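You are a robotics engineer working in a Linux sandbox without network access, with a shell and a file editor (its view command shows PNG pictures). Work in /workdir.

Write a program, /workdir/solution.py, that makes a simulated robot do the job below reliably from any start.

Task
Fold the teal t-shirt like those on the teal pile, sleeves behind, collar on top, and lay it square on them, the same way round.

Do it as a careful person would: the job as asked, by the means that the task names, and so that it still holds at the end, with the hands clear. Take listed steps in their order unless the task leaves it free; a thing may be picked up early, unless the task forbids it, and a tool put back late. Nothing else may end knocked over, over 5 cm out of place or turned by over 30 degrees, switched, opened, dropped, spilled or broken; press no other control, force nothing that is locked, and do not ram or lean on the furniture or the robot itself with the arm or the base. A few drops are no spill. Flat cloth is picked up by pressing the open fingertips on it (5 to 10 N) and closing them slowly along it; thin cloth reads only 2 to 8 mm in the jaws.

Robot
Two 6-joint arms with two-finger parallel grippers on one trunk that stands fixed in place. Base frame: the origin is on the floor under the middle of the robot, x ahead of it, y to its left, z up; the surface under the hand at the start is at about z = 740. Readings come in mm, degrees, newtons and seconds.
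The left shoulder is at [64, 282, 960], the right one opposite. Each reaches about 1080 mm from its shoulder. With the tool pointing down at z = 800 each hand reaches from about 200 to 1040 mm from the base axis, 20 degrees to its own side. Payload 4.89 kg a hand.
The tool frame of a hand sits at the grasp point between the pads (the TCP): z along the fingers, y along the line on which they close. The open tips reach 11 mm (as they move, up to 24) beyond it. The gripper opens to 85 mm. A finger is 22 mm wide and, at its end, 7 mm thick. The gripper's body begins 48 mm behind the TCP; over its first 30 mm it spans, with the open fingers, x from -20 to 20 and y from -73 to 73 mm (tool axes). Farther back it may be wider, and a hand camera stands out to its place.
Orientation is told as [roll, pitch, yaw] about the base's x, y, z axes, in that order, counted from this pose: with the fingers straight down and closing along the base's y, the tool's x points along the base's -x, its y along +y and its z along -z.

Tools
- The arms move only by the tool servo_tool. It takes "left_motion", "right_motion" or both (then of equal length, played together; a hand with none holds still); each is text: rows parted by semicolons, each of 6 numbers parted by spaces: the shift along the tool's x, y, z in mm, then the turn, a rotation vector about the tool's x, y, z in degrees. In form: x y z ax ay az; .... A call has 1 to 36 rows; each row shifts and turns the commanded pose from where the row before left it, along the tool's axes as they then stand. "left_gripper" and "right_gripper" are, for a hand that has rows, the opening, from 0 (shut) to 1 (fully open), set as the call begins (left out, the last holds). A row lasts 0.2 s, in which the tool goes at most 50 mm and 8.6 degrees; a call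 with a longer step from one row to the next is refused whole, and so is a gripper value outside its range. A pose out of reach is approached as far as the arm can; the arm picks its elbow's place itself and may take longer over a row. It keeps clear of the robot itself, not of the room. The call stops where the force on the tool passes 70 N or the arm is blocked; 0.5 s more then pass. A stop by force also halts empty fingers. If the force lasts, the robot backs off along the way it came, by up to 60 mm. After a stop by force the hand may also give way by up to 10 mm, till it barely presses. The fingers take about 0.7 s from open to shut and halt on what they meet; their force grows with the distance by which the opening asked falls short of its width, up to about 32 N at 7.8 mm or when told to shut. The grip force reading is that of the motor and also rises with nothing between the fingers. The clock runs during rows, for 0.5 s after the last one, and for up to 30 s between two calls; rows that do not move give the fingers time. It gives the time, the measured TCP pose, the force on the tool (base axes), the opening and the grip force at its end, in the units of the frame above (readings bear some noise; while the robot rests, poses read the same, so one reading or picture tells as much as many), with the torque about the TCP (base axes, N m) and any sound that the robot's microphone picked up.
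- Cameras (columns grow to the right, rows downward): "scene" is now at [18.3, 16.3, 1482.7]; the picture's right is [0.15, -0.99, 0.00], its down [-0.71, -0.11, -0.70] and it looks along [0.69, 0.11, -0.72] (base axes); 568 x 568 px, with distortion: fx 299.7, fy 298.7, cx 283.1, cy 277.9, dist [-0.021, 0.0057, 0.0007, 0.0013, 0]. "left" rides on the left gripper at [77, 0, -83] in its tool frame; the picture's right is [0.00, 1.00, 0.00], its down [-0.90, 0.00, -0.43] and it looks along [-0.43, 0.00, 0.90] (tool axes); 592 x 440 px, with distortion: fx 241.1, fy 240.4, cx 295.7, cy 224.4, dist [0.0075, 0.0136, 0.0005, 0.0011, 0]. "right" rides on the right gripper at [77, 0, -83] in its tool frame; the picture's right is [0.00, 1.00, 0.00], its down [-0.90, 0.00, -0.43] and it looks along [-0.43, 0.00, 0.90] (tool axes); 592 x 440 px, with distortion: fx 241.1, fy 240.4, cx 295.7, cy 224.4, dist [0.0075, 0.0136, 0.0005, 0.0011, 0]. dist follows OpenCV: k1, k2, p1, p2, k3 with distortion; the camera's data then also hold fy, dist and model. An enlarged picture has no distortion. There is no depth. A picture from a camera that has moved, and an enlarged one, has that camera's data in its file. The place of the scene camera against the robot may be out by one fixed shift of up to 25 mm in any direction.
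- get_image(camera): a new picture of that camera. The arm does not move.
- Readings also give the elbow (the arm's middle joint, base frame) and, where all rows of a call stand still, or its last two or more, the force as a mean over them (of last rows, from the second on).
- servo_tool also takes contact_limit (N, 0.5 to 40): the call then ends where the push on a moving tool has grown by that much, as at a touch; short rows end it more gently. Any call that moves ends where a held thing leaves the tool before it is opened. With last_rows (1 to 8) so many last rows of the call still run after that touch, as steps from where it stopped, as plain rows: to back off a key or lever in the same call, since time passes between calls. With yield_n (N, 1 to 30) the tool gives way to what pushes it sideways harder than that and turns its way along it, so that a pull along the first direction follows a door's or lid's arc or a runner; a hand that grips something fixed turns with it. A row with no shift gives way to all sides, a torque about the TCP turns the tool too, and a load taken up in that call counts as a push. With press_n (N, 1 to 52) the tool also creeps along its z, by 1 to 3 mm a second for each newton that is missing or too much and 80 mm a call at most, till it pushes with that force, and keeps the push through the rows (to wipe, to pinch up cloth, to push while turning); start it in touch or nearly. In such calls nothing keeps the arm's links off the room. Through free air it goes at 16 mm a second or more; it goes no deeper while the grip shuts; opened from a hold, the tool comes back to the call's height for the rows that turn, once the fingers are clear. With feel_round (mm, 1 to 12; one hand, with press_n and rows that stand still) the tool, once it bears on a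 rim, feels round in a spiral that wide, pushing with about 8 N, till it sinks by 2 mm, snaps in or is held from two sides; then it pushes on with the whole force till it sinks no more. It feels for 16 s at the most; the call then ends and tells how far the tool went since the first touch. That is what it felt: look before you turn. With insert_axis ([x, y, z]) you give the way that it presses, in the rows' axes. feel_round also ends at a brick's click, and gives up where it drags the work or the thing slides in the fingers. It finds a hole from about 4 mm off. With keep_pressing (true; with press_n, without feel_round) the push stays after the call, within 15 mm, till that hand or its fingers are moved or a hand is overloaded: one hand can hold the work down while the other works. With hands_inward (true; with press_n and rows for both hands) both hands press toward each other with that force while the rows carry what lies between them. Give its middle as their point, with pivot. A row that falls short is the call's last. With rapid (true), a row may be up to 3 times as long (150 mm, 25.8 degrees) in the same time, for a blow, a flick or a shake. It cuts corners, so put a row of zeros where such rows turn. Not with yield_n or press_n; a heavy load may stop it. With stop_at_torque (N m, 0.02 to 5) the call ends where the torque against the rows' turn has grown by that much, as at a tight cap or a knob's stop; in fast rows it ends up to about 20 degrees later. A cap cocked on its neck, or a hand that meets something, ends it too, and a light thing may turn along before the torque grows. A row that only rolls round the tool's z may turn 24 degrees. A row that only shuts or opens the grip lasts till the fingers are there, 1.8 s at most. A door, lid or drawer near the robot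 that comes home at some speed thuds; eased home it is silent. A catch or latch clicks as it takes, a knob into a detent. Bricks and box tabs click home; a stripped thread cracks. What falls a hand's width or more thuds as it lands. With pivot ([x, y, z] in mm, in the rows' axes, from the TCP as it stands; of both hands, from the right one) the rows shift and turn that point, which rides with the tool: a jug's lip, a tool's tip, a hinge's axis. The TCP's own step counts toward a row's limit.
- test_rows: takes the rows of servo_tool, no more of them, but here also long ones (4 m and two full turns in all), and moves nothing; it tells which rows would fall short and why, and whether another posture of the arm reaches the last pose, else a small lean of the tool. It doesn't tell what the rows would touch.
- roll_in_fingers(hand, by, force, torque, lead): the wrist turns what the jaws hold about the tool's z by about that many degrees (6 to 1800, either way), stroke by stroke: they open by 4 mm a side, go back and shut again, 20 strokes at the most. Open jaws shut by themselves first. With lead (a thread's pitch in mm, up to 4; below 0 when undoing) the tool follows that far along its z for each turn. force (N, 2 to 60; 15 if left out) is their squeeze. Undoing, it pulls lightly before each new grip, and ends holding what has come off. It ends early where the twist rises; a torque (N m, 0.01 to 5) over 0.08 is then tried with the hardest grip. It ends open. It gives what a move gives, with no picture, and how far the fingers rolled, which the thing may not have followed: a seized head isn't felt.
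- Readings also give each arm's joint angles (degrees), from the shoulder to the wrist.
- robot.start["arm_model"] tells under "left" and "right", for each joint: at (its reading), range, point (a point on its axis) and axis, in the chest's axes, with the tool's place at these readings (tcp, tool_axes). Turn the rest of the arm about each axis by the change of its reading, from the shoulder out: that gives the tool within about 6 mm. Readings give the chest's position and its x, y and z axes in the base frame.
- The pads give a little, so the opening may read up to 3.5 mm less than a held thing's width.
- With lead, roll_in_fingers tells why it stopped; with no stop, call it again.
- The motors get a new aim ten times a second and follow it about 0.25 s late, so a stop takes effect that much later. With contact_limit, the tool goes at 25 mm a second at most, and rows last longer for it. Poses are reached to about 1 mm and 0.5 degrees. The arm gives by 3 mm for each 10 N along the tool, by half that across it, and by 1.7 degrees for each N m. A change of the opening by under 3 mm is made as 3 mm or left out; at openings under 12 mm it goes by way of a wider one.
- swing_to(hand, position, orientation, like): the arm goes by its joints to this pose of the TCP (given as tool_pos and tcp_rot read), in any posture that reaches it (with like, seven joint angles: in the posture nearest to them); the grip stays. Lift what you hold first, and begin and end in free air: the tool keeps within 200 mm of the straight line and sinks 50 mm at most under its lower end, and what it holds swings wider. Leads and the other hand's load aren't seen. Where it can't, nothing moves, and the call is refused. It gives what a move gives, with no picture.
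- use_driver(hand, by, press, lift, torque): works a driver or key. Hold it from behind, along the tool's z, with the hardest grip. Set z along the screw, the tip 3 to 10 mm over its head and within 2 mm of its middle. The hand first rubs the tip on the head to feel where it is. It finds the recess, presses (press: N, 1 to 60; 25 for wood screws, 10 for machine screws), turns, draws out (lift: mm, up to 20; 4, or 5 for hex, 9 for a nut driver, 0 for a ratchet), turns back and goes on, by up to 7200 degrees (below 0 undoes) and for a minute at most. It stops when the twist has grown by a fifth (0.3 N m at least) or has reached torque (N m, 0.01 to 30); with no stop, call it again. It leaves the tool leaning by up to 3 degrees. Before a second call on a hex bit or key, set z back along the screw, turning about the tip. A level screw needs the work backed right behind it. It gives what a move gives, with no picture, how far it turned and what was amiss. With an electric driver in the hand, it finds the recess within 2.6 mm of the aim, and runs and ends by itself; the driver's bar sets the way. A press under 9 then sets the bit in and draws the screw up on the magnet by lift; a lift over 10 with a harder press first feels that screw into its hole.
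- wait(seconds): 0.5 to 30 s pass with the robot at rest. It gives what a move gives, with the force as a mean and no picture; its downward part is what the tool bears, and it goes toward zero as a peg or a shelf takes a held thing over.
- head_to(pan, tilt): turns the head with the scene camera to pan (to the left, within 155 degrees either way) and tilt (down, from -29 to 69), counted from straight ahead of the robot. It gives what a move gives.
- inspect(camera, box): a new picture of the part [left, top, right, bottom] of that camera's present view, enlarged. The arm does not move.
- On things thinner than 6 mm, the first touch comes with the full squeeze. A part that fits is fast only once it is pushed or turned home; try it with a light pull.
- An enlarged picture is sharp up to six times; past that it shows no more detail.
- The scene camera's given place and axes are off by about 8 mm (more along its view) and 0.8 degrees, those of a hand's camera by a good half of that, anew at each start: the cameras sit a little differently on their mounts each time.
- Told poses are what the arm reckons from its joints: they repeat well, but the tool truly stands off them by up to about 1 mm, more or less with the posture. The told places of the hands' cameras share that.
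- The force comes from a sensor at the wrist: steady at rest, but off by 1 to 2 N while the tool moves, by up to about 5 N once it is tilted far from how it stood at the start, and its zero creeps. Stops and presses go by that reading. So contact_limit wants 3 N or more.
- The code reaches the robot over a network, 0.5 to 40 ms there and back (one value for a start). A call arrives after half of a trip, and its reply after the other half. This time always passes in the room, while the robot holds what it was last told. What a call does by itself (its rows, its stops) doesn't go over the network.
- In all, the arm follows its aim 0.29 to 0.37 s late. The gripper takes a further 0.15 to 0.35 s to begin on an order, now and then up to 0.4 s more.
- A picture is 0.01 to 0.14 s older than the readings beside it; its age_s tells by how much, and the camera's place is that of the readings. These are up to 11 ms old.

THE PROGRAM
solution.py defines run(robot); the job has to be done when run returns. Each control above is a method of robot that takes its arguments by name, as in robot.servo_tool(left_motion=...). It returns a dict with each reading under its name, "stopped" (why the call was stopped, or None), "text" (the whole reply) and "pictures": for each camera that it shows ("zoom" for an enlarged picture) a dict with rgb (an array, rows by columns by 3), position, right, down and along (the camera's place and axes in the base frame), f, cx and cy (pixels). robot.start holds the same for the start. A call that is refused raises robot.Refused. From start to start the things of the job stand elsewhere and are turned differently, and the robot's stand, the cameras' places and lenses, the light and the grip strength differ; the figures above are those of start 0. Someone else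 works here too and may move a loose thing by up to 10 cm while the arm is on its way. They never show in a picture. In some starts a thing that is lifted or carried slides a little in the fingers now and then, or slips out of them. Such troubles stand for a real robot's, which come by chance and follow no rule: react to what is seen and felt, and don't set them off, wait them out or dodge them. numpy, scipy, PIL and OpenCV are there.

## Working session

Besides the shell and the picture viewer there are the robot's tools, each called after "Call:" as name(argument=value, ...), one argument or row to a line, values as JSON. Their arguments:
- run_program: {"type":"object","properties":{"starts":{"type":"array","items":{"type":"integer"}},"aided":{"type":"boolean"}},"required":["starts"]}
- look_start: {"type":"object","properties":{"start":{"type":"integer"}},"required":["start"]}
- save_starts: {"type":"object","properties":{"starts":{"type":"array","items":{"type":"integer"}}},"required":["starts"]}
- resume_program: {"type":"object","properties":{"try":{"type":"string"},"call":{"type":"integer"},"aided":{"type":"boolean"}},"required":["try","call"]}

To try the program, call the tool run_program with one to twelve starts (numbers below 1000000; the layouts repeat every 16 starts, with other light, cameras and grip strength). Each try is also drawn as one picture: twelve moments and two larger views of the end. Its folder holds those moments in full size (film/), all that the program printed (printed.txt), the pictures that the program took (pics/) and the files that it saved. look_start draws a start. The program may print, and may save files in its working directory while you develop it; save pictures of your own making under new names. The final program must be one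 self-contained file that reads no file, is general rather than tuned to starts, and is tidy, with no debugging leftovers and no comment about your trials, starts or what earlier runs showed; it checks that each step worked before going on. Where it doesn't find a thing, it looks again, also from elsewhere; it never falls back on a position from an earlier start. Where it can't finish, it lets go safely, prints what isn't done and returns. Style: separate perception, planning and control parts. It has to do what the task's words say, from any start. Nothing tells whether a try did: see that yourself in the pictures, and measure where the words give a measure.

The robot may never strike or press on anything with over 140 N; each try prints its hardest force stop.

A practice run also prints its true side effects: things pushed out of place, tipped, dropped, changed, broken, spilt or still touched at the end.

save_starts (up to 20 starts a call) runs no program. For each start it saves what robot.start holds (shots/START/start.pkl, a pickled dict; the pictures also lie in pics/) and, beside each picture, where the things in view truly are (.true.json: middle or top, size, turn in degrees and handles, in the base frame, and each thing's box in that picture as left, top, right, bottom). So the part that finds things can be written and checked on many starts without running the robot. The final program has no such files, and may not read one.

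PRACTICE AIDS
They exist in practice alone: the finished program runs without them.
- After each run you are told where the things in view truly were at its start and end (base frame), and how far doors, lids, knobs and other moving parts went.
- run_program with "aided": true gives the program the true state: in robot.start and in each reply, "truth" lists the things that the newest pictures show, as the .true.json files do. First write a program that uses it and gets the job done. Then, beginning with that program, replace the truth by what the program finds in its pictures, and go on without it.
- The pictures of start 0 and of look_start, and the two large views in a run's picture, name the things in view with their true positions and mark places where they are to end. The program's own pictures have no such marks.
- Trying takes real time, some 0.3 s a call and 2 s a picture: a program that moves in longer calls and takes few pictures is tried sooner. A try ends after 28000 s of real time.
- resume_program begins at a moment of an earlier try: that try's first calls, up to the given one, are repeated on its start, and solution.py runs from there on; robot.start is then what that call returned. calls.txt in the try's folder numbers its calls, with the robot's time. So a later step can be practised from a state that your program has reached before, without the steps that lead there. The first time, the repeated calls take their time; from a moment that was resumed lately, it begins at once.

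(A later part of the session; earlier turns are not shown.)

```bash
cd /workdir; cat src/a_head.py src/b_geometry.py src/c_perception.py
```

```text
"""Spread a crumpled t-shirt, fold it like those on the pile and lay it on them.

The parts: geometry, perception (pictures to outlines and poses), planning (outlines to
grasps and paths), control (paths to robot calls) and the job that strings them together.
Lengths are in mm and angles in degrees, in the robot's base frame.
"""
import contextlib
import itertools
from dataclasses import dataclass, replace

import cv2
import numpy as np
from scipy import ndimage, optimize
from scipy.spatial.transform import Rotation

HANDS = ("left", "right")
SIDE = {"left": 1, "right": -1}
NOMINAL_TABLE_Z = 740.0


class Trouble(Exception):
    """A step went wrong in a way that a new look and a new try may mend."""


# ----------------------------------------------------------------------------------------
# Geometry
# ----------------------------------------------------------------------------------------
# A pose is [x, y, z, yaw, lean_x, lean_y]: the fingers point down, are turned by yaw about
# the vertical and then leaned toward (lean_x, lean_y) by that vector's length.

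FINGERS_DOWN = np.diag([-1.0, 1.0, -1.0])
FULL_OPENING, PINCH_OPENING, DEEP_OPENING = 85.0, 40.0, 60.0


def heading(angle):
    """The level unit vector at this angle from the x axis."""
    a = np.radians(angle)
    return np.stack([np.cos(a), np.sin(a)], -1)


def bearing(v):
    v = np.asarray(v)
    return np.degrees(np.arctan2(v[..., 1], v[..., 0]))


def wrap(angle, period=360.0):
    return (angle + period / 2) % period - period / 2


def norm(v):
    return np.linalg.norm(v, axis=-1)


def unit(v):
    return v / np.maximum(norm(v), 1e-9)[..., None]


def dot(a, b):
    return (a * b).sum(-1)


def joined(*parts):
    """Vectors made of these parts, one for each entry of the parts."""
    return np.stack(np.broadcast_arrays(*parts), -1).astype(float)


def turned(points, angle):
    c, s = heading(angle)
    return np.asarray(points, float) @ np.array([[c, s], [-s, c]])


def at_height(points, z):
    return joined(*np.moveaxis(np.asarray(points), -1, 0), z)


def axes_of(poses):
    """The tool's axes, as the columns of a matrix."""
    flat = np.reshape(poses, (-1, 6))
    lean = Rotation.from_rotvec(joined(flat[:, 5], -flat[:, 4], 0), degrees=True)
    yaw = Rotation.from_rotvec(joined(0, 0, flat[:, 3]), degrees=True)
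    return ((lean * yaw).as_matrix() @ FINGERS_DOWN).reshape(*np.shape(poses)[:-1], 3, 3)


def pose_of(position, axes, yaw_near):
    lean = unit(axes[:2, 2]) * np.degrees(np.arccos(np.clip(-axes[2, 2], -1, 1)))
    yaw = bearing(-(FINGERS_DOWN @ axes_of([0, 0, 0, 0, *lean]).T @ axes)[:2, 0])
    return np.array([*position, yaw_near + wrap(yaw - yaw_near), *lean])


def tip_reach(opening):
    """How far the fingertips stand beyond the TCP; they swing on 57 mm links."""
    sine = opening / 114.3 - 0.1
    return 11 + 57.15 * (np.sqrt(1 - sine ** 2) - 0.765)


def raised(poses, by):
    return poses + [0, 0, by, 0, 0, 0]


def tip_of(poses):
    return poses[..., :3] + tip_reach(0) * axes_of(poses)[..., 2]


def tip_pose(tip, yaw, lean, floor, opening=0.0):
    """The pose with the fingertips here, or as much higher as keeps them off the floor."""
    poses = joined(*np.moveaxis(tip, -1, 0), yaw, *np.moveaxis(lean, -1, 0))
    axes = axes_of(poses)
    lowest = poses[..., 2] - 11 * np.abs(axes[..., 2, 0]) - (opening / 2 + 7) * np.abs(axes[..., 2, 1])
    poses[..., :3] -= tip_reach(opening) * axes[..., 2]
    poses[..., 2] += np.maximum(floor - lowest, 0.0)
    return poses


def evenly(polygon, spacing):
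    """Points at even steps round a closed polygon."""
    ring = np.vstack([polygon, polygon[:1]])
    run = np.concatenate([[0], np.cumsum(np.linalg.norm(np.diff(ring, axis=0), axis=1))])
    return blend(np.arange(0, run[-1], spacing), run, ring)


def blend(at, knots, values):
    """Rows of values, given at the knots, interpolated along straight lines."""
    return np.stack([np.interp(at, knots, column) for column in np.transpose(values)], -1)


def hull_of(points):
    return cv2.convexHull(np.asarray(points, np.float32))[:, 0].astype(float)


class Arm:
    """Reach and bulk of one arm in its elbow-up posture. The right arm is worked out mirrored."""

    HAND_BALLS = np.array([[0, 0, -170], [0, 0, -100], [0, 35, -42], [0, -35, -42], [77, 0, -83]])
    RADII = np.float32([72] * 5 + [62, 55, 52, 52] + [50, 50] + [48, 55, 35, 35, 30])

    def __init__(self, hand, model, chest):
        self.mirror = np.array([1.0, SIDE[hand], 1.0])
        point = (np.array(model["point"]) + chest) * self.mirror
        axis = np.array(model["axis"]) * self.mirror
        tcp = (np.array(model["tcp"]) + chest) * self.mirror
        out = axis[1] * np.sign(axis[1] @ (point[0] - point[1]))
        flange = point[5] + axis[5] * ((point[6] - point[5]) @ axis[5])
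        self.root = np.array([*point[0, :2], point[1, 2]])
        self.base = (self.root * self.mirror)[:2]
        self.upper = norm(np.cross(point[3] - point[1], out))
        self.fore = norm(np.cross(point[4] - point[3], out))
        self.wrist = norm(flange - point[5])
        self.tool = norm(tcp - flange)
        self.inset = (self.root - flange) @ out
        self.limits = np.array(model["range"])[[1, 3, 4, 6]] + [4, -4]

    def azimuth(self, places):
        """The way the arm points when its hand is over these places."""
        d = np.asarray(places)[..., :2] - self.base
        return bearing(d) + self.mirror[1] * np.degrees(np.arcsin(self.inset / np.maximum(norm(d), self.inset)))

    def posture(self, poses):
        """How far inside its reach the arm is at these poses, and the centres of balls that cover it."""
        axes = axes_of(poses) * self.mirror[:, None]
        x, z, tcp, up = axes[..., 0], axes[..., 2], poses[..., :3] * self.mirror, np.array([0, 0, 1.0])
        flange = tcp - self.tool * z
        pan = self.mirror[1] * self.azimuth(flange * self.mirror)
        ahead, out = at_height(heading(pan), 0), at_height(heading(pan + 90), 0)
        link = unit(np.cross(z, out))
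        wrist = flange - self.wrist * link - self.root
        span = np.hypot(dot(wrist, ahead), wrist[..., 2])
        elbow = np.arccos(np.clip((span ** 2 - self.upper ** 2 - self.fore ** 2) / (2 * self.upper * self.fore), -1, 1))
        lift = (np.arctan2(dot(wrist, ahead), wrist[..., 2])
                - np.arctan2(self.fore * np.sin(elbow), self.upper + self.fore * np.cos(elbow)))
        bend = (np.degrees(lift + elbow - np.arctan2(dot(link, ahead), link[..., 2])) + 166) % 360 - 76
        roll = np.degrees(np.arctan2(dot(np.cross(link, x), z), -dot(link, x)))
        joints = joined(np.degrees(lift), np.degrees(elbow), bend, roll)
        margin = np.min([self.upper + self.fore - 8 - span, span - 160,
                         norm((flange - self.root)[..., :2]) - self.inset - 70,
                         500 * (0.88 - np.abs(dot(z, out))), 5 * (200 - np.abs(poses[..., 3] - self.mirror[1] * pan)),
                         5 * np.minimum(joints - self.limits[:, 0], self.limits[:, 1] - joints).min(-1)], axis=0)
        upper = self.upper * (np.sin(lift)[..., None] * ahead + np.cos(lift)[..., None] * up)
        fore = wrist + self.inset * out - upper
        balls = [self.root + share * upper - self.inset * out for share in np.linspace(0, 1, 5)]
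        balls += [self.root + upper + share * fore for share in np.linspace(0, 1, 4)]
        balls += [self.root + wrist, flange] + [tcp + axes @ ball for ball in self.HAND_BALLS]
        return margin, np.stack(balls, -2) * self.mirror

    def pose_at(self, tips, yaw, floor, extra_lean=0.0):
        """The poses that put the shut fingertips here, leaned outward as far as the reach calls for."""
        azimuth = self.azimuth(tips)
        ahead, rise = dot(tips[..., :2] - self.base, heading(azimuth)), tips[..., 2] - self.root[2]
        down = self.tool + tip_reach(0)
        hand, arm, distance = np.hypot(self.wrist, down), self.upper + self.fore - 45, np.hypot(ahead, rise)
        spread = np.arccos(np.clip((distance ** 2 + hand ** 2 - arm ** 2) / (2 * distance * hand), -1, 1))
        lean = np.degrees(np.arctan2(ahead, -rise) - np.arctan2(self.wrist, down) - np.maximum(spread, 0.3))
        lean = np.clip(lean, 0, np.maximum(30 + 0.4 * (tips[..., 2] - floor), 30))
        return tip_pose(tips, np.clip(yaw, azimuth - 155, azimuth + 155), lean[..., None] * heading(azimuth) + extra_lean, floor)


@dataclass
class Rect:
    """A level rectangle; its length lies along its angle."""

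    centre: np.ndarray
    angle: float
    length: float
    width: float

    def place(self, local):
        return self.centre + turned(local, self.angle)

    def local(self, points):
        return turned(np.asarray(points) - self.centre, -self.angle)

    def corners(self, grow=0.0):
        """Front left, front right, back right, back left."""
        a, b = self.length / 2 + grow, self.width / 2 + grow
        return self.place([[a, b], [a, -b], [-a, -b], [-a, b]])

    def depth(self, points):
        """How far inside these points are; below zero outside."""
        over = np.abs(self.local(points)) - [self.length / 2, self.width / 2]
        return -np.linalg.norm(np.maximum(over, 0), axis=-1) - np.minimum(over.max(-1), 0)


# ----------------------------------------------------------------------------------------
# Perception: cameras, colours, table and pile
# ----------------------------------------------------------------------------------------

CELL = 2.0
NOMINAL_FOLDED = np.array([360.0, 278.0])


class Camera:
    """A picture with its geometry. A mending is [base shift, mount shift, mount turn]."""

    def __init__(self, picture, mending=None):
        self.picture = picture
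        self.rgb = np.ascontiguousarray(picture["rgb"])
        self.axes = np.stack([picture["right"], picture["down"], picture["along"]], 1).astype(float)
        self.position = np.array(picture["position"], float)
        if mending is not None:
            self.position += mending[:3] + self.axes @ mending[3:6]
            self.axes = self.axes @ cv2.Rodrigues(np.radians(mending[6:]))[0]
        self.focal = np.array([picture["f"], picture.get("fy", picture["f"])], float)
        self.middle = np.array([picture["cx"], picture["cy"]], float)
        self.dist = np.array(picture["dist"], float) if picture.get("dist") is not None else np.zeros(5)

    def project(self, points):
        p = (np.asarray(points, float) - self.position) @ self.axes
        depth = np.maximum(p[..., 2], 1e-3)
        x, y = np.clip(p[..., 0] / depth, -2, 2), np.clip(p[..., 1] / depth, -2, 2)
        k1, k2, p1, p2, k3 = self.dist
        r2 = x * x + y * y
        gain = 1 + r2 * (k1 + r2 * (k2 + r2 * k3))
        bent = np.stack([x * gain + 2 * p1 * x * y + p2 * (r2 + 2 * x * x),
                         y * gain + p1 * (r2 + 2 * y * y) + 2 * p2 * x * y], -1)
        return self.middle + self.focal * bent

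    def sample(self, image, points):
        """The image's values at a grid of points in the room, and which of them are in view."""
        uv = self.project(points).astype(np.float32)
        height, width = image.shape[:2]
        seen = (uv[..., 0] > 1) & (uv[..., 0] < width - 2) & (uv[..., 1] > 1) & (uv[..., 1] < height - 2)
        return cv2.remap(image, uv[..., 0], uv[..., 1], cv2.INTER_LINEAR, borderMode=cv2.BORDER_REPLICATE), seen

    def cast(self, points, z):
        """Where the lines of sight through these points meet the level plane at z."""
        d = np.asarray(points, float) - self.position
        return (self.position + d * ((z - self.position[2]) / d[..., 2:]))[..., :2]

    def box_round(self, points, border):
        uv = self.project(points)
        size = np.array(self.rgb.shape[1::-1])
        low, high = np.clip(uv.min(0) - border, 0, size - 24), np.clip(uv.max(0) + border, 24, size)
        return [int(v) for v in (*low, *high)]


def white_of(rgb):
    """The colour of the light, from the bright and nearly grey parts of a picture."""
    c = rgb[::3, ::3].reshape(-1, 3).astype(np.float32)
    grey = c[(np.ptp(c, axis=1) < 0.16 * c.max(1)) & (c.max(1) < 253)]
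    if len(grey) < 50:
        return np.ones(3, np.float32)
    white = np.median(grey[grey[:, 1] >= np.percentile(grey[:, 1], 70)], 0)
    return white / white[1]


def balanced(rgb):
    return cv2.GaussianBlur(rgb.astype(np.float32), (0, 0), 0.8) / white_of(rgb) + 3


def is_teal(colour):
    r, g, b = np.moveaxis(colour, -1, 0)
    return (g - r > 0.115 * (g + r)) & (b - g < 0.5 * (g - r)) & (b > r) & (g > 20)


def is_orange(colour):
    r, g, b = np.moveaxis(colour, -1, 0)
    return (r - b > 0.22 * (r + b)) & (g > b * 1.25) & (r > 45)


def disc(radius):
    n = 2 * int(round(radius / CELL)) + 1
    return cv2.getStructuringElement(cv2.MORPH_ELLIPSE, (n, n))


def opened(mask, radius):
    return cv2.morphologyEx(mask.astype(np.uint8), cv2.MORPH_OPEN, disc(radius)) > 0


def grown(mask, radius):
    return cv2.dilate(mask.astype(np.uint8), disc(radius)) > 0


def blobs(mask, least_area):
    """The connected parts of a mask, largest first."""
    _, label, stats, _ = cv2.connectedComponentsWithStats(mask.astype(np.uint8))
    area = stats[1:, cv2.CC_STAT_AREA] * CELL ** 2
    return [label == i + 1 for i in np.argsort(-area) if area[i] >= least_area]


class PlaneView:
    """A picture resampled on a grid in a plane; masks are indexed [first axis, second axis]."""

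    def __init__(self, camera, low, high, to_room):
        self.camera = camera
        self.low = np.array(low, float)
        spans = [np.arange(a, b, CELL) for a, b in zip(low, high)]
        self.grid = np.stack(np.meshgrid(*spans, indexing="ij"), -1)
        self.colour, self.seen = camera.sample(balanced(camera.rgb), to_room(self.grid))
        self.teal = is_teal(self.colour) & self.seen
        self.orange = is_orange(self.colour) & self.seen

    @classmethod
    def level(cls, camera, low, high, z):
        return cls(camera, low, high, lambda grid: at_height(grid, z))

    def cloth(self):
        """Teal cloth together with the print on it."""
        teal = opened(self.teal, 3)
        both = (teal | (self.orange & grown(teal, 14))).astype(np.uint8)
        both = cv2.morphologyEx(both, cv2.MORPH_CLOSE, disc(4)) > 0
        holes = ndimage.binary_fill_holes(both) & ~both
        return both | (holes & ~grown(opened(holes, 22), 22))

    def inside(self, polygon):
        mask = np.zeros(self.seen.shape, np.uint8)
        cells = np.round((np.asarray(polygon) - self.low) / CELL * 8).astype(np.int32)
        return cv2.fillPoly(mask, [cells[:, ::-1].copy()], 1, shift=3) > 0

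    def outline(self, mask):
        found, _ = cv2.findContours(mask.astype(np.uint8), cv2.RETR_EXTERNAL, cv2.CHAIN_APPROX_NONE)
        return self.low + CELL * max(found, key=len)[:, 0, ::-1]

    def value_at(self, image, points):
        cells = np.moveaxis((np.asarray(points) - self.low) / CELL, -1, 0)
        return ndimage.map_coordinates(image, cells, order=1, mode="nearest")

    def logo(self, mask):
        """The middle of the largest orange spot on this cloth, or None."""
        r, _, b = np.moveaxis(self.colour, -1, 0)
        warmth = (r - b) / (r + b)
        warmth = np.maximum(warmth - np.median(warmth[mask]), 0) * ~grown(~mask, 6)
        warmth = cv2.GaussianBlur(warmth.astype(np.float32), (0, 0), 9 / CELL)
        if warmth.max() < 0.25:
            return None
        peak = self.grid[np.unravel_index(warmth.argmax(), warmth.shape)]
        return self.grid[(warmth > 0.65 * warmth.max()) & (norm(self.grid - peak) < 45)].mean(0)

    def way_to_collar(self, mask, logo):
        """The angle that points from the lettering to the logo above it."""
        red = self.colour[..., 0] / self.colour[..., 1]
        distance = norm(self.grid - logo)
        near = ~grown(~mask, 12) & (distance > 42) & (distance < 112)
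        ink = np.maximum(red[near] - np.median(red[mask]) - 0.08, 0) + 1e-9
        return bearing(logo - np.average(self.grid[near], 0, ink))


def find_table(view, seed):
    """The table top's bounds (low, high), searched outward from a point on it."""
    shade = cv2.GaussianBlur(np.log(view.colour[..., 1]), (0, 0), 1.5)
    usable = ~grown(~view.seen, 8) & ~grown(view.cloth(), 25)
    seed = np.round((seed - view.low) / CELL).astype(int)
    bounds = [[max(s - 110, 0), s + 110] for s in seed]
    for axis in (0, 1, 0):
        step = np.abs(np.roll(shade, 4, axis) - np.roll(shade, -4, axis)) > 0.09
        low, high = bounds[1 - axis]
        band = slice(low + 15, high - 15)
        edge, valid = [m[:, band] if axis == 0 else m[band].T for m in (step & usable, usable)]
        stop = (edge.sum(1) > 0.5 * valid.sum(1)) & (valid.sum(1) > 25)
        sight = (view.seen[:, band] if axis == 0 else view.seen[band].T).mean(1)
        stop |= sight < 0.15
        stop[[0, -1]] = True
        lines = np.flatnonzero(stop)
        bounds[axis] = [lines[lines < seed[axis]].max() - 3, lines[lines > seed[axis]].min() + 3]
    low, high = view.low + CELL * np.array(bounds).T
    return low, high


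def box_shadow(camera, rect, bottom, top, z, grow=0.0):
    """The outline that a box hides on the level plane at z."""
    corners = rect.corners(grow)
    cast = camera.cast(np.vstack([at_height(corners, bottom), at_height(corners, top)]), z)
    return hull_of(cast)


def pile_shadow(camera, pile, bottom, top, z):
    """The outline that the pile hides on the level plane at z. Its rounded edges and its shoulders fall away."""
    a, b = pile.length / 2, pile.width / 2 - 2
    rim = np.array([[2 - a, b, top - 4], [a - 40, b, top - 4], [a - 12, 0.54 * b, top - 14]])
    rim = np.vstack([rim, rim * [1, -1, 1]])
    places = pile.place(rim[:, :2])
    return hull_of(camera.cast(np.vstack([at_height(places, bottom), np.c_[places, rim[:, 2]]]), z))


def fit_pile(view, outline, guess, bottom, top):
    """The pile whose shadow best follows this outline, and the share of its edge that does."""
    def gaps(p):
        hull = pile_shadow(view.camera, Rect(p[:2], *p[2:]), bottom, top, top)
        along = np.roll(hull, -1, 0) - hull
        normal = along[:, ::-1] * [1, -1] / np.linalg.norm(along, axis=1, keepdims=True)
        edge = (outline @ normal.T - (hull * normal).sum(1)).max(1)
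        return np.append(edge, np.tile(0.1 * (p[3:] - [guess.length, guess.width]), 10))

    def slopes(p):
        return np.stack([(gaps(p + d) - gaps(p - d)) / 0.4 for d in 0.2 * np.eye(5)], 1)

    p = np.array([*guess.centre, guess.angle, guess.length, guess.width])
    for scale in (10.0, 3.0):
        p = optimize.least_squares(gaps, p, slopes, loss="cauchy", f_scale=scale, max_nfev=15).x
    rim = evenly(pile_shadow(view.camera, Rect(p[:2], *p[2:]), bottom, top, top), 10)
    return Rect(p[:2], wrap(p[2]), *(p[3:] + NOMINAL_FOLDED) / 2), np.mean(norm(rim[:, None] - outline).min(1) < 10)


def find_pile(view, place, bottom, top):
    """The folded shirt near a place in a view of the plane at its top: its rectangle and its fit, or None.

    The rectangle's angle points to the collar.
    """
    for mask in blobs(view.cloth(), 40000):
        near = mask & (norm(view.grid - place) < 200)
        logo = view.logo(near) if near.sum() > 5000 else None
        if logo is not None:
            angle = view.way_to_collar(mask, logo)
            guess = Rect(logo - 6 * heading(angle), angle, *NOMINAL_FOLDED)
            outline = view.outline(mask)[::3]
            outline = outline[guess.depth(outline) > -90]
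            if len(outline) > 30:
                return fit_pile(view, outline, guess, bottom, top)
    return None


def likely_piles(view):
    """Places worth a closer look: the middle of each piece of cloth, and the prints on it."""
    places = []
    for mask in blobs(view.cloth(), 40000):
        spots = blobs(grown(view.orange & mask, 30), 2500)
        for part in [*spots[:2], mask]:
            place = view.grid[part].mean(0)
            places += [place] if all(norm(place - other) > 90 for other in places) else []
    return places


def find_fingertip(camera, pose):
    """The end of the nearer shut finger as (point in the room, pixel where it shows), or None."""
    across, closing, along = axes_of(pose).T
    point = tip_of(pose)
    point += 7 * closing * np.sign(closing @ (camera.position - point))
    span = np.arange(-75, 75, 0.5)
    grid = point + span[:, None, None] * along + span[None, :, None] * across
    light, _ = camera.sample(balanced(camera.rgb)[..., 1], grid)
    light = np.maximum(light / np.percentile(light, 70), 0.36)
    sideways = ndimage.gaussian_filter(light, (6, 2), order=(0, 1))
    endways = ndimage.gaussian_filter(light, (2, 7), order=(1, 0))
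    edges = np.stack([-np.roll(sideways, (16, 22), (0, 1)), np.roll(sideways, (16, -22), (0, 1)), endways])
    score = (edges.min(0) + 0.2 * edges.sum(0))[30:-30, 30:-30]
    cell = np.add(np.unravel_index(np.argmax(score), score.shape), 30)
    return (point, camera.project(grid[tuple(cell)])) if edges[:, cell[0], cell[1]].min() > 0.012 else None


def fit_mending(sightings):
    """The scene camera's mending from (picture, point in the room, pixel) triples."""
    spread = np.array([14.0] * 3 + [7.0] * 3 + [0.7] * 3)

    def misses(mending):
        out = [mending / spread]
        for picture, point, pixel in sightings:
            camera = Camera(picture, mending)
            out.append((camera.project(point) - pixel) * np.linalg.norm(point - camera.position) / camera.focal)
        return np.concatenate(out)

    return optimize.least_squares(misses, np.zeros(9), loss="soft_l1", f_scale=2.0).x
```

```bash
cd /workdir; cat src/d_shirt.py; sed -n 1,300p src/e_planning.py
```

```text
# ----------------------------------------------------------------------------------------
# Perception: the shirt
# ----------------------------------------------------------------------------------------
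# The shirt's own frame: x runs from the hem to the collar, whose two points lie at x = 0.

SHOULDER = np.array([-60.0, 207.0])
CUFF = np.array([-178.0, 358.0])
HEM_CORNER = np.array([-677.0, 235.0])
LOGO = np.array([-163.0, 0.0])
HALF_SHIRT = np.array([[-21, 0], [-17, 50], [0, 75], [-14, 93], SHOULDER, CUFF, [-295, 278], [-276, 235], HEM_CORNER])
SHIRT_MIDDLE = np.array([-330.0, 0.0])


def shirt_outline(length=np.inf, spacing=14):
    """Points round the flat shirt when what lies beyond this length is folded under."""
    outline = evenly(np.vstack([HALF_SHIRT, HALF_SHIRT[:0:-1] * [1, -1]]), 4)
    return evenly(outline.clip([-length, -np.inf]), spacing)


def top_edge_at(y):
    return np.interp(abs(y), HALF_SHIRT[:6, 1], HALF_SHIRT[:6, 0])


class Patch:
    """The cloth as it shows in a plane."""

    def __init__(self, view, mask):
        self.view, self.mask = view, mask
        self.area = mask.sum() * CELL ** 2
        self.centre = view.grid[mask].mean(0)
        self.outline = view.outline(mask)
        inner, outer = (cv2.distanceTransform(m.astype(np.uint8), cv2.DIST_L2, 3) for m in (mask, ~mask))
        self.distance = (outer - inner) * CELL / 0.955
        self.logo = view.logo(mask)

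    @classmethod
    def largest(cls, view, hidden):
        found = blobs(opened(view.cloth() & ~hidden, 5), 4000)
        return cls(view, ndimage.binary_fill_holes(found[0])) if found else None

    def gap(self, points):
        """How far outside the cloth these points lie; below zero inside."""
        return self.view.value_at(self.distance, points)

    def edge_from(self, point, direction):
        """The first place on the cloth's edge on the way from a point inside it."""
        way = point + np.arange(0, 400.0)[:, None] * direction
        return way[np.argmax(self.gap(way) > 0)]

    def inside_edge(self, point, angle, inset):
        """The place that lies this far inside the cloth's edge, on the line through a point near that edge."""
        return self.edge_from(point - 45 * heading(angle), heading(angle)) - inset * heading(angle)

    def inward(self, point):
        near = self.mask & (np.linalg.norm(self.view.grid - point, axis=-1) < 50)
        return unit(self.view.grid[near].mean(0) - point)

    def corners(self):
        """The points where the outline stands out most, the sharpest first."""
        filled = cv2.GaussianBlur(self.mask.astype(np.float32), (0, 0), 22 / CELL)
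        bluntness = self.view.value_at(filled, self.outline)
        chosen = []
        for i in np.argsort(bluntness):
            if bluntness[i] < 0.47 and all(np.linalg.norm(self.outline[i] - c) > 60 for c in chosen):
                chosen.append(self.outline[i])
        return np.array(chosen)


class ShirtFit:
    """The outline of the flat shirt, folded across at this length, laid over a patch. It may stretch and shear a little.

    Of its sides, 1 is the left one, seen toward the collar.
    """

    def __init__(self, patch, length=np.inf):
        self.patch = patch
        self.points = shirt_outline(length)
        self.weights = np.where(np.abs(self.points[:, 1]) > HEM_CORNER[1] + 4, 0.4, 1.0)
        self.body = np.array([[x, y] for x in np.linspace(self.points[:, 0].min() + 37, -96, 9) for y in np.linspace(-180, 180, 5)])
        self.logo = patch.logo
        self.params = max((self.refined(guess) for guess in self.guesses()), key=self.merit)
        self.angle = self.params[2]
        self.gaps = patch.gap(self.place(self.points))
        self.share = np.average(np.abs(self.gaps) < 12, weights=self.weights)
        self.face_up = self.logo is not None and norm(self.place(LOGO) - self.logo) < 45

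    def place(self, local, params=None):
        x, y, angle, longer, wider, shear = self.params if params is None else params
        strained = (np.asarray(local, float) - SHIRT_MIDDLE) @ np.array([[1 + longer, shear], [shear, 1 + wider]])
        return turned(strained, angle) + [x, y]

    def guesses(self):
        steps = np.arange(-120, 121, 12.0)
        round_centre = self.patch.centre + np.stack(np.meshgrid(steps, steps), -1).reshape(-1, 2)
        local = np.vstack([self.points[::3], self.body[::2]]) - SHIRT_MIDDLE
        count, found = len(self.points[::3]), []
        for angle in range(0, 360, 5):
            centres = round_centre - turned(local.mean(0), angle)
            cells = ((centres[:, None] + turned(local, angle) - self.patch.view.low) / CELL).astype(int)
            gap = self.patch.distance[tuple(np.moveaxis(np.clip(cells, 0, np.subtract(self.patch.mask.shape, 1)), -1, 0))]
            score = np.average(np.exp(-(gap[:, :count] / 18) ** 2), axis=1, weights=self.weights[::3])
            score += 0.5 * (gap[:, count:] < 0).mean(1)
            if self.logo is not None:
                miss = np.linalg.norm(centres + turned(LOGO - SHIRT_MIDDLE, angle) - self.logo, axis=1)
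                score += 0.3 * (miss < 45)
            found.append((score.max(), *centres[score.argmax()], angle))
        guesses = []
        for _, x, y, angle in sorted(found, reverse=True):
            if len(guesses) < 3 and all(abs(wrap(angle - g[2])) > 25 for g in guesses):
                guesses.append([x, y, angle, 0, 0, 0])
        return guesses

    def refined(self, guess):
        def misses(params):
            edge = self.patch.gap(self.place(self.points, params)) * self.weights
            logo = self.place(LOGO, params) - self.logo if self.logo is not None else np.zeros(2)
            return np.concatenate([edge, np.tile(logo, 2), np.tile(params[3:] * 120, 5)])

        most = np.array([np.inf, np.inf, np.inf, 0.06, 0.09, 0.07])
        return optimize.least_squares(misses, guess, bounds=(-most, most), loss="cauchy", f_scale=7.0, max_nfev=20,
                                      x_scale=[1, 1, 0.2, 0.004, 0.004, 0.004]).x

    def merit(self, params):
        edge = np.exp(-(self.patch.gap(self.place(self.points, params)) / 12) ** 2)
        filled = self.patch.gap(self.place(self.body, params)) < 0
        logo = self.logo is not None and norm(self.place(LOGO, params) - self.logo) < 45
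        return np.average(edge, weights=self.weights) + 0.5 * filled.mean() + 0.3 * logo

    def misfit_near(self, local, radius=45):
        """How far the cloth's edge strays from the shirt's outline round a point of it."""
        return max(np.abs(self.gaps[norm(self.points - local) < radius]), default=np.inf)

    def unevenness(self, length):
        """How far the shirt is from lying flat enough to be folded across at this length, in mm."""
        longer, wider, _ = np.abs(self.params[3:])
        return max(80 * (0.95 - self.share), -longer * HEM_CORNER[0], 1.6 * wider * HEM_CORNER[1],
                   *(self.misfit_near([-length, side * HEM_CORNER[1]], 55) for side in (1, -1)))

    def free_sleeves(self):
        """The sides whose sleeves stand out, and so lie neither on the body nor under it."""
        return [side for side in (1, -1) if self.patch.gap(self.place(joined([-120, -160, -200], side * 268))).min() < 0]

    def collar(self):
        """The middle between the collar's points, found from the cloth's edge round the neck alone."""
        points = shirt_outline(spacing=4)
        points, rough = points[norm(points) < 175], self.place([0, 0])

        def misses(shift):
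            edge = self.patch.gap(rough + shift[:2] + turned(points, self.angle + shift[2]))
            return np.concatenate([edge, shift * [0.1, 0.1, 0.5]])

        tries = [optimize.least_squares(misses, [*(side * heading(self.angle + 90)), 0.0], loss="soft_l1", f_scale=4.0,
                                        max_nfev=15) for side in (-24, 0, 24)]
        return rough + min(tries, key=lambda found: found.cost).x[:2]


class HalvedShirt:
    """The shirt folded across, measured in a frame that runs from the middle of its crease to its collar."""

    def __init__(self, fit):
        self.patch, collar = fit.patch, fit.collar()
        crease = fit.patch.edge_from(fit.place([-250, 0]), heading(fit.angle + 180))
        ends = [fit.patch.edge_from(crease + 35 * heading(fit.angle), heading(fit.angle + 90 * side)) for side in (1, -1)]
        self.frame = Rect(collar, bearing(collar - np.mean(ends, axis=0)), 0, 0)
        self.width = norm(ends[0] - ends[1])

    def length_at(self, y):
        edge = [self.patch.edge_from(self.frame.place([-250, y + step]), heading(self.frame.angle + 180)) for step in (-20, 0, 20)]
        return -np.median(self.frame.local(edge)[:, 0])

    def flaws(self, length, width):
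        """How far the shirt is from giving a clean packet of this size, in mm."""
        lengths = np.array([self.length_at(side * width / 2) for side in (1, -1)])
        outline = self.frame.local(self.patch.outline)
        return {"too long": lengths.max() - length, "too short": length - lengths.min(), "askew": 0.75 * np.ptp(lengths),
                "gathered": (2 * HEM_CORNER[1] - self.width) / 2.5,
                "hem out": outline[np.abs(outline[:, 1]) < SHOULDER[1], 0].max() + 5}


def stack_flaws(pile, bare, loaded):
    """How far the shirt on the pile is from lying square on it, in mm, from like views before and after."""
    if bare is None or loaded is None or loaded.logo is None:
        return {"not lying flat with its print up": np.inf}
    below, above = pile.local(bare.outline), pile.local(loaded.outline)
    middle = [below[:, 0].max() + LOGO[0] + 3, (below[:, 1].min() + below[:, 1].max()) / 2]
    folds = [-above[:, 0], above[:, 1], -above[:, 1]]
    return {"over the edge": max(*(above.max(0) - below.max(0)), *(below.min(0) - above.min(0))),
            "too large": (np.ptp(above, axis=0) - np.ptp(below, axis=0)).max() - 8,
            "sticking out": 1.4 * max(edge.max() - np.median(edge[edge > edge.max() - 40]) for edge in folds),
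            "off the middle": np.abs(pile.local(loaded.logo) - middle).max()}


def hanging_patch(camera, centre, angle, pile_corners):
    """The cloth in the upright plane through the fingertips, as [drop, way along the hands' line]."""
    along, down = np.append(heading(angle), 0), np.array([0, 0, -1.0])
    view = PlaneView(camera, (-40, -520), (860, 520), lambda g: centre + g[..., :1] * down + g[..., 1:] * along)
    normal, rays = np.cross(along, down), pile_corners - camera.position
    hits = camera.position + rays * ((centre - camera.position) @ normal / (rays @ normal))[:, None] - centre
    return Patch.largest(view, view.inside(hull_of(np.stack([hits @ down, hits @ along], -1))))


# ----------------------------------------------------------------------------------------
# Planning: room for the arms, grasps and paths
# ----------------------------------------------------------------------------------------
# A path is a list of legs; a leg is (mm a row, {hand: pose}). A leg without poses is a pause.

FAST, CARRY, LAY, SLOW = 130.0, 70.0, 42.0, 20.0
STILL = (SLOW, {})
LOOKOUT = {hand: np.array([500.0, SIDE[hand] * 350, 1180, 0, 0, 0]) for hand in HANDS}
ASIDE = {hand: np.array([380.0, SIDE[hand] * 560, 1150, 0, 0, 0]) for hand in HANDS}
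HOVER = 100.0
LAYER, PACKET_HEIGHT = 3.0, 20.0
LEAST_MARGIN = -8.0
LEANS = np.vstack([[0, 0], 14 * heading(np.arange(0, 360, 60)), 28 * heading(np.arange(30, 360, 60))])


def shortfall(margin, wanted):
    return np.maximum(wanted - margin, 0.0) ** 2


@dataclass
class Bench:
    """The table top, the pile on it and the arms that work there."""

    arms: dict
    low: np.ndarray
    high: np.ndarray
    z: float
    pile: Rect = None
    pile_top: float = None

    def on_table(self, places):
        return np.minimum(places - self.low, self.high - places).min(-1)

    def room(self, places, overhang):
        """How far cloth at these places is from the wall, the pile, hanging over too far and being out of sight."""
        edges = np.minimum(places - self.low + [overhang, 0], self.high - places - [30, 0]).min(-1)
        sight = 2 * places[..., 0] + 50 - np.abs(places[..., 1])
        return np.minimum(np.minimum(edges, sight), -1.5 * self.pile.depth(places) - 40)

    def middle(self):
        """The middle of the wider stretch of table beside the pile, as far as both hands reach it."""
        ys = self.pile.corners()[:, 1]
        ends = max((self.low[1], ys.min()), (ys.max(), self.high[1]), key=lambda e: e[1] - e[0])
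        return np.array([np.clip(self.low[0] + 280, 560, 720), np.mean(np.clip(ends, -650, 650))])

    def margin(self, poses):
        """How far the arms stay from the end of their reach, the wall, the table, the trunk and each other."""
        margins, bulk = [pose[..., 0] - 170 for pose in poses.values()], []
        for hand, arm in self.arms.items():
            reach, balls = arm.posture(poses.get(hand, ASIDE[hand]))
            clear = np.minimum(self.high[0] - balls[..., 0], balls[..., 2] - self.z + 15)
            clear[..., 5:] = np.minimum(clear[..., 5:], norm(balls[..., 5:, :2]) - np.where(balls[..., 5:, 2] > 1200, 75, 150))
            margins += [reach, (clear - Arm.RADII).min(-1)]
            bulk.append(np.moveaxis(balls, -1, 0).astype(np.float32))
        apart = np.sqrt(sum((a[..., None] - b[..., None, :]) ** 2 for a, b in zip(*bulk))) - (Arm.RADII[:, None] + Arm.RADII)
        return np.min(np.broadcast_arrays(*margins, apart.min((-2, -1)) - 38), axis=0)

    def effort(self, poses):
        """How awkward these poses are."""
        return 5 * shortfall(self.margin(poses), 25) + 0.5 * sum(norm(pose[..., 4:]) ** 2 for pose in poses.values())

    def effort_at(self, places, z, closing=None):
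        """How awkward it is to have the fingertips over these places {hand: places}, closing along this angle."""
        poses = {}
        for hand, place in places.items():
            azimuth = self.arms[hand].azimuth(place)
            yaw = azimuth if closing is None else azimuth + wrap(closing + 90 - azimuth, 180)
            poses[hand] = self.arms[hand].pose_at(at_height(place, z), yaw, self.z)
        return self.effort(poses)

    def pinch_effort(self, places, closing=None):
        return self.effort_at(places, self.z, closing) + sum(
            3 * shortfall(self.on_table(place), 45) + 0.3 * shortfall(900 - norm(place - self.arms[hand].base), 0)
            for hand, place in places.items())

    def fold_effort(self, places):
        """How awkward it is to pinch a fold line at these places, closing across it, and to lift it."""
        closing = line_angle(*places.values()) + 90
        return self.pinch_effort(places, closing) + self.effort_at(places, self.z + HOVER, closing)


def by_hands(a, b):
    """Two places, shared out between the hands as their sides of the table suggest."""
    a_is_left = (dot(a - b, turned(unit(a + b + [400, 0]), 90)) > 0)[..., None]
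    return {"left": np.where(a_is_left, a, b), "right": np.where(a_is_left, b, a)}


def line_angle(left, right):
    """The angle of the line from the right hand to the left one, within half a turn of their lying side by side."""
    return 90 + wrap(bearing(left - right) - 90)


def plan_sightings(bench, view):
    """Sets of poses whose shut fingertips show against the bare table."""
    arms, z, eye = bench.arms, bench.z, view.camera.position
    green = view.colour[..., 1]
    top = view.seen & (bench.on_table(view.grid) > 0)
    bare = ~grown(~top | (green < 0.7 * np.median(green[top])), 70)
    places = view.grid[::20, ::20][bare[::20, ::20]]
    behind = view.camera.cast(at_height(places, z + 45), z)
    places = places[(view.value_at(bare.astype(np.float32), behind) > 0.9) & (np.abs(bearing(places - eye[:2])) < 38)]
    usable = {}
    for hand in HANDS:
        distance = norm(places - arms[hand].base)
        usable[hand] = places[(distance > 380) & (distance < 820) & (places[:, 0] > 470)]
    sets, taken = [], np.array([[650.0, 0.0]])
    for _ in range(5):
        poses, limit = {}, usable["left"][:, 1].max(initial=-1000) - 300
        for hand in HANDS[::-1]:
            free = usable[hand][SIDE[hand] * (usable[hand][:, 1] - limit) > 0]
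            if len(free):
                spot = free[np.argmax(norm(free[:, None] - taken).min(1))]
                taken, limit = np.vstack([taken, spot]), spot[1] + 290
                sight = np.append(spot, z + 40) - eye
                steep = max(0.0, np.degrees(np.arctan2(-sight[2], np.hypot(*sight[:2]))) - 44)
                pose = tip_pose(eye + sight, bearing(sight) + 90 * SIDE[hand], -steep * unit(sight[:2]), z)
                poses = {**poses, hand: pose} if bench.margin({**poses, hand: pose}) > 0 else poses
        sets += [poses] if poses else []
    return sets


def pinch_options(bench, hand, grasp, surface, leeway, turn_to_come, opening):
    """The best poses that set both open fingertips on the surface, and their costs.

    A grasp is a place and the way along which the fingers close, give or take the leeway.
    """
    place, closing = grasp
    azimuth = bench.arms[hand].azimuth(place)
    turn, flip, lean = (a.ravel() for a in np.meshgrid(np.arange(-leeway, leeway + 1, 15), (90, -90), (0, 12, 22, 32)))
    yaw = azimuth + wrap(closing + turn + flip - azimuth)
    outward = heading(yaw) * np.sign(np.cos(np.radians(yaw - azimuth)))[:, None]
    poses = tip_pose(np.append(place, surface), yaw, lean[:, None] * outward, surface, opening)
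    margin = np.minimum(bench.arms[hand].posture(poses)[0], bench.arms[hand].posture(raised(poses, HOVER))[0])
    cost = np.abs(turn) + 0.8 * lean + 0.15 * np.abs(yaw - azimuth) + np.maximum(np.abs(yaw + turn_to_come) - 110, 0)
    best = np.argsort(cost + shortfall(margin, 10))[:22]
    return poses[best], cost[best]


def plan_pinches(bench, grasps, surface, leeway, later_angle=90.0, opening=PINCH_OPENING):
    """The poses for grasps {hand: grasp}, or None if they can't be made."""
    places = np.array([place for place, _ in grasps.values()])
    if bench.on_table(places).min() < 8 or surface < bench.pile_top and bench.pile.depth(places).max() > -35:
        return None
    turn = later_angle - line_angle(grasps["left"][0], grasps["right"][0]) if len(grasps) == 2 else 0.0
    options = {hand: pinch_options(bench, hand, grasp, surface, leeway, turn, opening) for hand, grasp in grasps.items()}
    picks = dict(zip(options, np.indices([len(cost) for _, cost in options.values()]).reshape(len(options), -1)))
    poses = {hand: options[hand][0][pick] for hand, pick in picks.items()}
    above = {**ASIDE, **{hand: raised(pose, HOVER) for hand, pose in poses.items()}}
    on_the_way = [{hand: LOOKOUT[hand] + share * (above[hand] - LOOKOUT[hand]) for hand in HANDS} for share in (0.75, 1)]
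    margin = np.min([bench.margin(stage) for stage in (poses, *on_the_way)], axis=0)
    cost = sum(options[hand][1][pick] for hand, pick in picks.items()) + 0.1 * shortfall(margin, 20)
    best = np.argmin(cost + 1e4 * (margin < LEAST_MARGIN))
    return {hand: pose[best] for hand, pose in poses.items()} if margin[best] >= LEAST_MARGIN else None


def plan_pairs(bench, first, second, leeway):
    """The poses for two grasps on the table, first by the hands that suit them and then the other way round."""
    if by_hands(first[0], second[0])["left"][1] != first[0][1]:
        first, second = second, first
    plans = (plan_pinches(bench, dict(zip(HANDS, pair)), bench.z + LAYER, leeway) for pair in ((first, second), (second, first)))
    return filter(None, plans)


def plan_single(bench, grasp, surface, leeway):
    """The pose of the nearest hand that can make this grasp, or None."""
    hands = sorted(HANDS, key=lambda hand: norm(grasp[0] - bench.arms[hand].base))
    return next(filter(None, (plan_pinches(bench, {hand: grasp}, surface, leeway) for hand in hands)), None)


def cheapest_walk(costs, states, stiffness):
    """One of the states for each row of costs, such that these costs and the changes of state sum up to least."""
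    changes = stiffness * norm(states[:, None] - states) ** 2
    totals = list(itertools.accumulate(costs, lambda total, cost: (total + changes).min(1) + cost))
    picks = [totals.pop().argmin()]
    while totals:
        picks.append((totals.pop() + changes[picks[-1]]).argmin())
    return states[picks[::-1]]


class Hold:
    """How the hands hold the cloth: a span apart on a line, each turned by its twist against that line.

    A station is [x, y, z, the line's angle, slack]: the hands are that much closer than the span.
    The legs of a hold are (mm a row, station).
    """

    def __init__(self, poses, stretch=0.0, station=None):
        tips = np.array([tip_of(poses[hand]) for hand in HANDS if hand in poses])
        angle = line_angle(*tips) if len(tips) == 2 else 90.0
        self.twist = {hand: pose[3] - angle for hand, pose in poses.items()}
        self.span = norm((tips[0] - tips[-1])[:2]) + stretch
        self.station = np.array([*tips.mean(0), angle, 0.0]) if station is None else station

    def places(self, stations):
        half = np.maximum(self.span - stations[..., 4:], 0) / 2 * (len(self.twist) - 1) * heading(stations[..., 3])
        return {hand: stations[..., :2] + SIDE[hand] * half for hand in self.twist}

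    def poses(self, bench, stations, leans=(0.0, 0.0)):
        poses = {}
        for hand, place in self.places(stations).items():
            arm = bench.arms[hand]
            yaw = stations[..., 3] + self.twist[hand] if len(self.twist) == 2 else arm.azimuth(place)
            poses[hand] = arm.pose_at(at_height(place, stations[..., 2]), yaw, bench.z + 5, leans[HANDS.index(hand)])
        return poses

    def efforts(self, bench, stations):
        """How awkward these stations are with each pair of further leans."""
        effort = bench.effort(self.poses(bench, stations[..., None, None, :], (LEANS[:, None], LEANS)))
        return (effort + np.zeros((len(LEANS), len(LEANS)))).reshape(*stations.shape[:-1], -1)

    def hung(self, points):
        """Where places on the table come to hang, as [drop, way along the line], and the side on which most lie."""
        along, across = turned(points - self.station[:2], -self.station[3]).T
        return joined(np.abs(across), along), int(np.sign(across.mean()))

    def extent(self, change):
        return norm(change[..., :3]) + np.radians(np.abs(change[..., 3])) * self.span / 2 + np.abs(change[..., 4]) / 2

    def path(self, bench, legs, least=LEAST_MARGIN):
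        """The path through these legs, eased at their ends, the hands leaning to keep the arms apart; or None."""
        knots = np.array([self.station] + [end for _, end in legs])
        extents, numbers = self.extent(np.diff(knots, axis=0)), np.arange(len(knots))

        def shares(spacings):
            return np.concatenate([i + np.linspace(0, 1, int(count) + 2)[1:] for i, count in enumerate(extents / spacings)])

        steps = np.array([step for step, _ in legs])
        keys, rows = np.append(0, shares(100.0)), shares(steps)
        rows -= np.sin(2 * np.pi * rows) / (4 * np.pi)
        pairs = np.reshape(list(itertools.product(LEANS, LEANS)), (-1, 4))
        leans = blend(rows, keys, cheapest_walk(self.efforts(bench, blend(keys, numbers, knots)), pairs, 1.0))
        poses = self.poses(bench, blend(rows, numbers, knots), (leans[:, :2], leans[:, 2:]))
        if bench.margin(poses).min() < least:
            return None
        return [(1.7 * steps[int(share - 1e-6)], dict(zip(poses, row))) for share, *row in zip(rows, *poses.values())]

    def route(self, bench, legs, least=LEAST_MARGIN):
        """These legs, after one that lifts the cloth by way of the handiest station if that is needed; or None."""
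        start, goal = self.station, legs[0][1]
        if start[2] > goal[2] - 100 and self.path(bench, legs, least):
            return legs
        hub = np.array([620, np.clip(bench.middle()[1], -150, 150), 0, 90, 0])
        ways = [start + 0.1 * (goal - start), (start + goal) / 2, hub]
        vias = np.array([[*place[:2], start[2] + rise * (goal[2] - start[2]), turn[3], goal[4]]
                         for place, turn, rise in itertools.product(ways, ways, (0.3, 0.65, 0.95))])
        passed = np.stack([(start + vias) / 2, vias, (2 * vias + goal) / 3, (vias + 2 * goal) / 3])
        cost = self.efforts(bench, passed).min(-1).sum(0) + self.extent(vias - start) + self.extent(goal - vias)
        for via in vias[np.argsort(cost + 0.7 * (goal[2] - vias[:, 2]))[:2]]:
            if self.path(bench, [(CARRY, via)] + legs, least):
                return [(CARRY, via)] + legs
        return None


@dataclass
class Laying:
    """A way to lay hanging cloth down so that it trails from the hands."""

    drag: float
    step: float
    slack: float
    overhang: float
    heaped: float = 0.0

    def legs(self, centre, angle, trail, length, surface):
        """The lowest part is let down in a heap, the rest is laid and dragged a little, and then the tension is eased."""
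        def station(place, height, slack=0.0):
            return joined(*np.moveaxis(place, -1, 0), surface + height, angle, slack)

        start, carry = centre + trail * (length - self.heaped + self.drag), 1.5 * self.step
        return [(carry, station(start, length + 50)), (SLOW + self.heaped / 5, station(start, length - self.heaped + 8)),
                (self.step, station(centre, 10)), (SLOW, station(centre, 10, self.slack))]


def plan_lay(bench, hold, outline, sides, later_cost, laying):
    """The cost of the best place to lay the hanging cloth, and the legs that do it; None if there is none.

    The outline is given as [drop, way along the hands' line]. Of the sides {side: cost}, 1 brings
    the face that looks at the robot to the top. later_cost tells what a place means for the next steps.
    """
    length, two = outline[:, 0].max(), len(hold.twist) == 2
    x, y, angle, side = (a.ravel() for a in np.meshgrid(
        np.arange(bench.low[0] + 25, bench.high[0] - 40, 32), np.arange(max(bench.low[1], -600), min(bench.high[1], 800), 32),
        np.arange(-10, 191, 10) if two else np.arange(0, 360, 15), list(sides)))
    centre, along, trail = joined(x, y), heading(angle), heading(angle + 90 * side)
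    line = angle if two else np.full(len(angle), 90.0)
    (_, above), _, (_, end), _ = laying.legs(centre, line, trail, length, bench.z)
    possible = np.ones(len(centre), bool)
    for stations in (above, end):
        for hand, place in hold.places(stations).items():
            possible &= (norm(place - bench.arms[hand].base) < 1080) & (place[:, 0] > 170)
    for place in hold.places(end).values():
        possible &= (bench.on_table(place) > 15) & (bench.pile.depth(place) < -55)

    def placing(picks):
        return lambda point: centre[picks] + min(point[0], length - laying.heaped) * trail[picks] + point[1] * along[picks]

    picks = np.flatnonzero(possible)
    rim = np.array([placing(picks)(point) for point in evenly(hull_of(outline), 110)])
    room = bench.room(rim, laying.overhang).min(0)
    cost = 2 * shortfall(room, 15) + 0.4 * shortfall(bench.on_table(rim), 0).mean(0)
```

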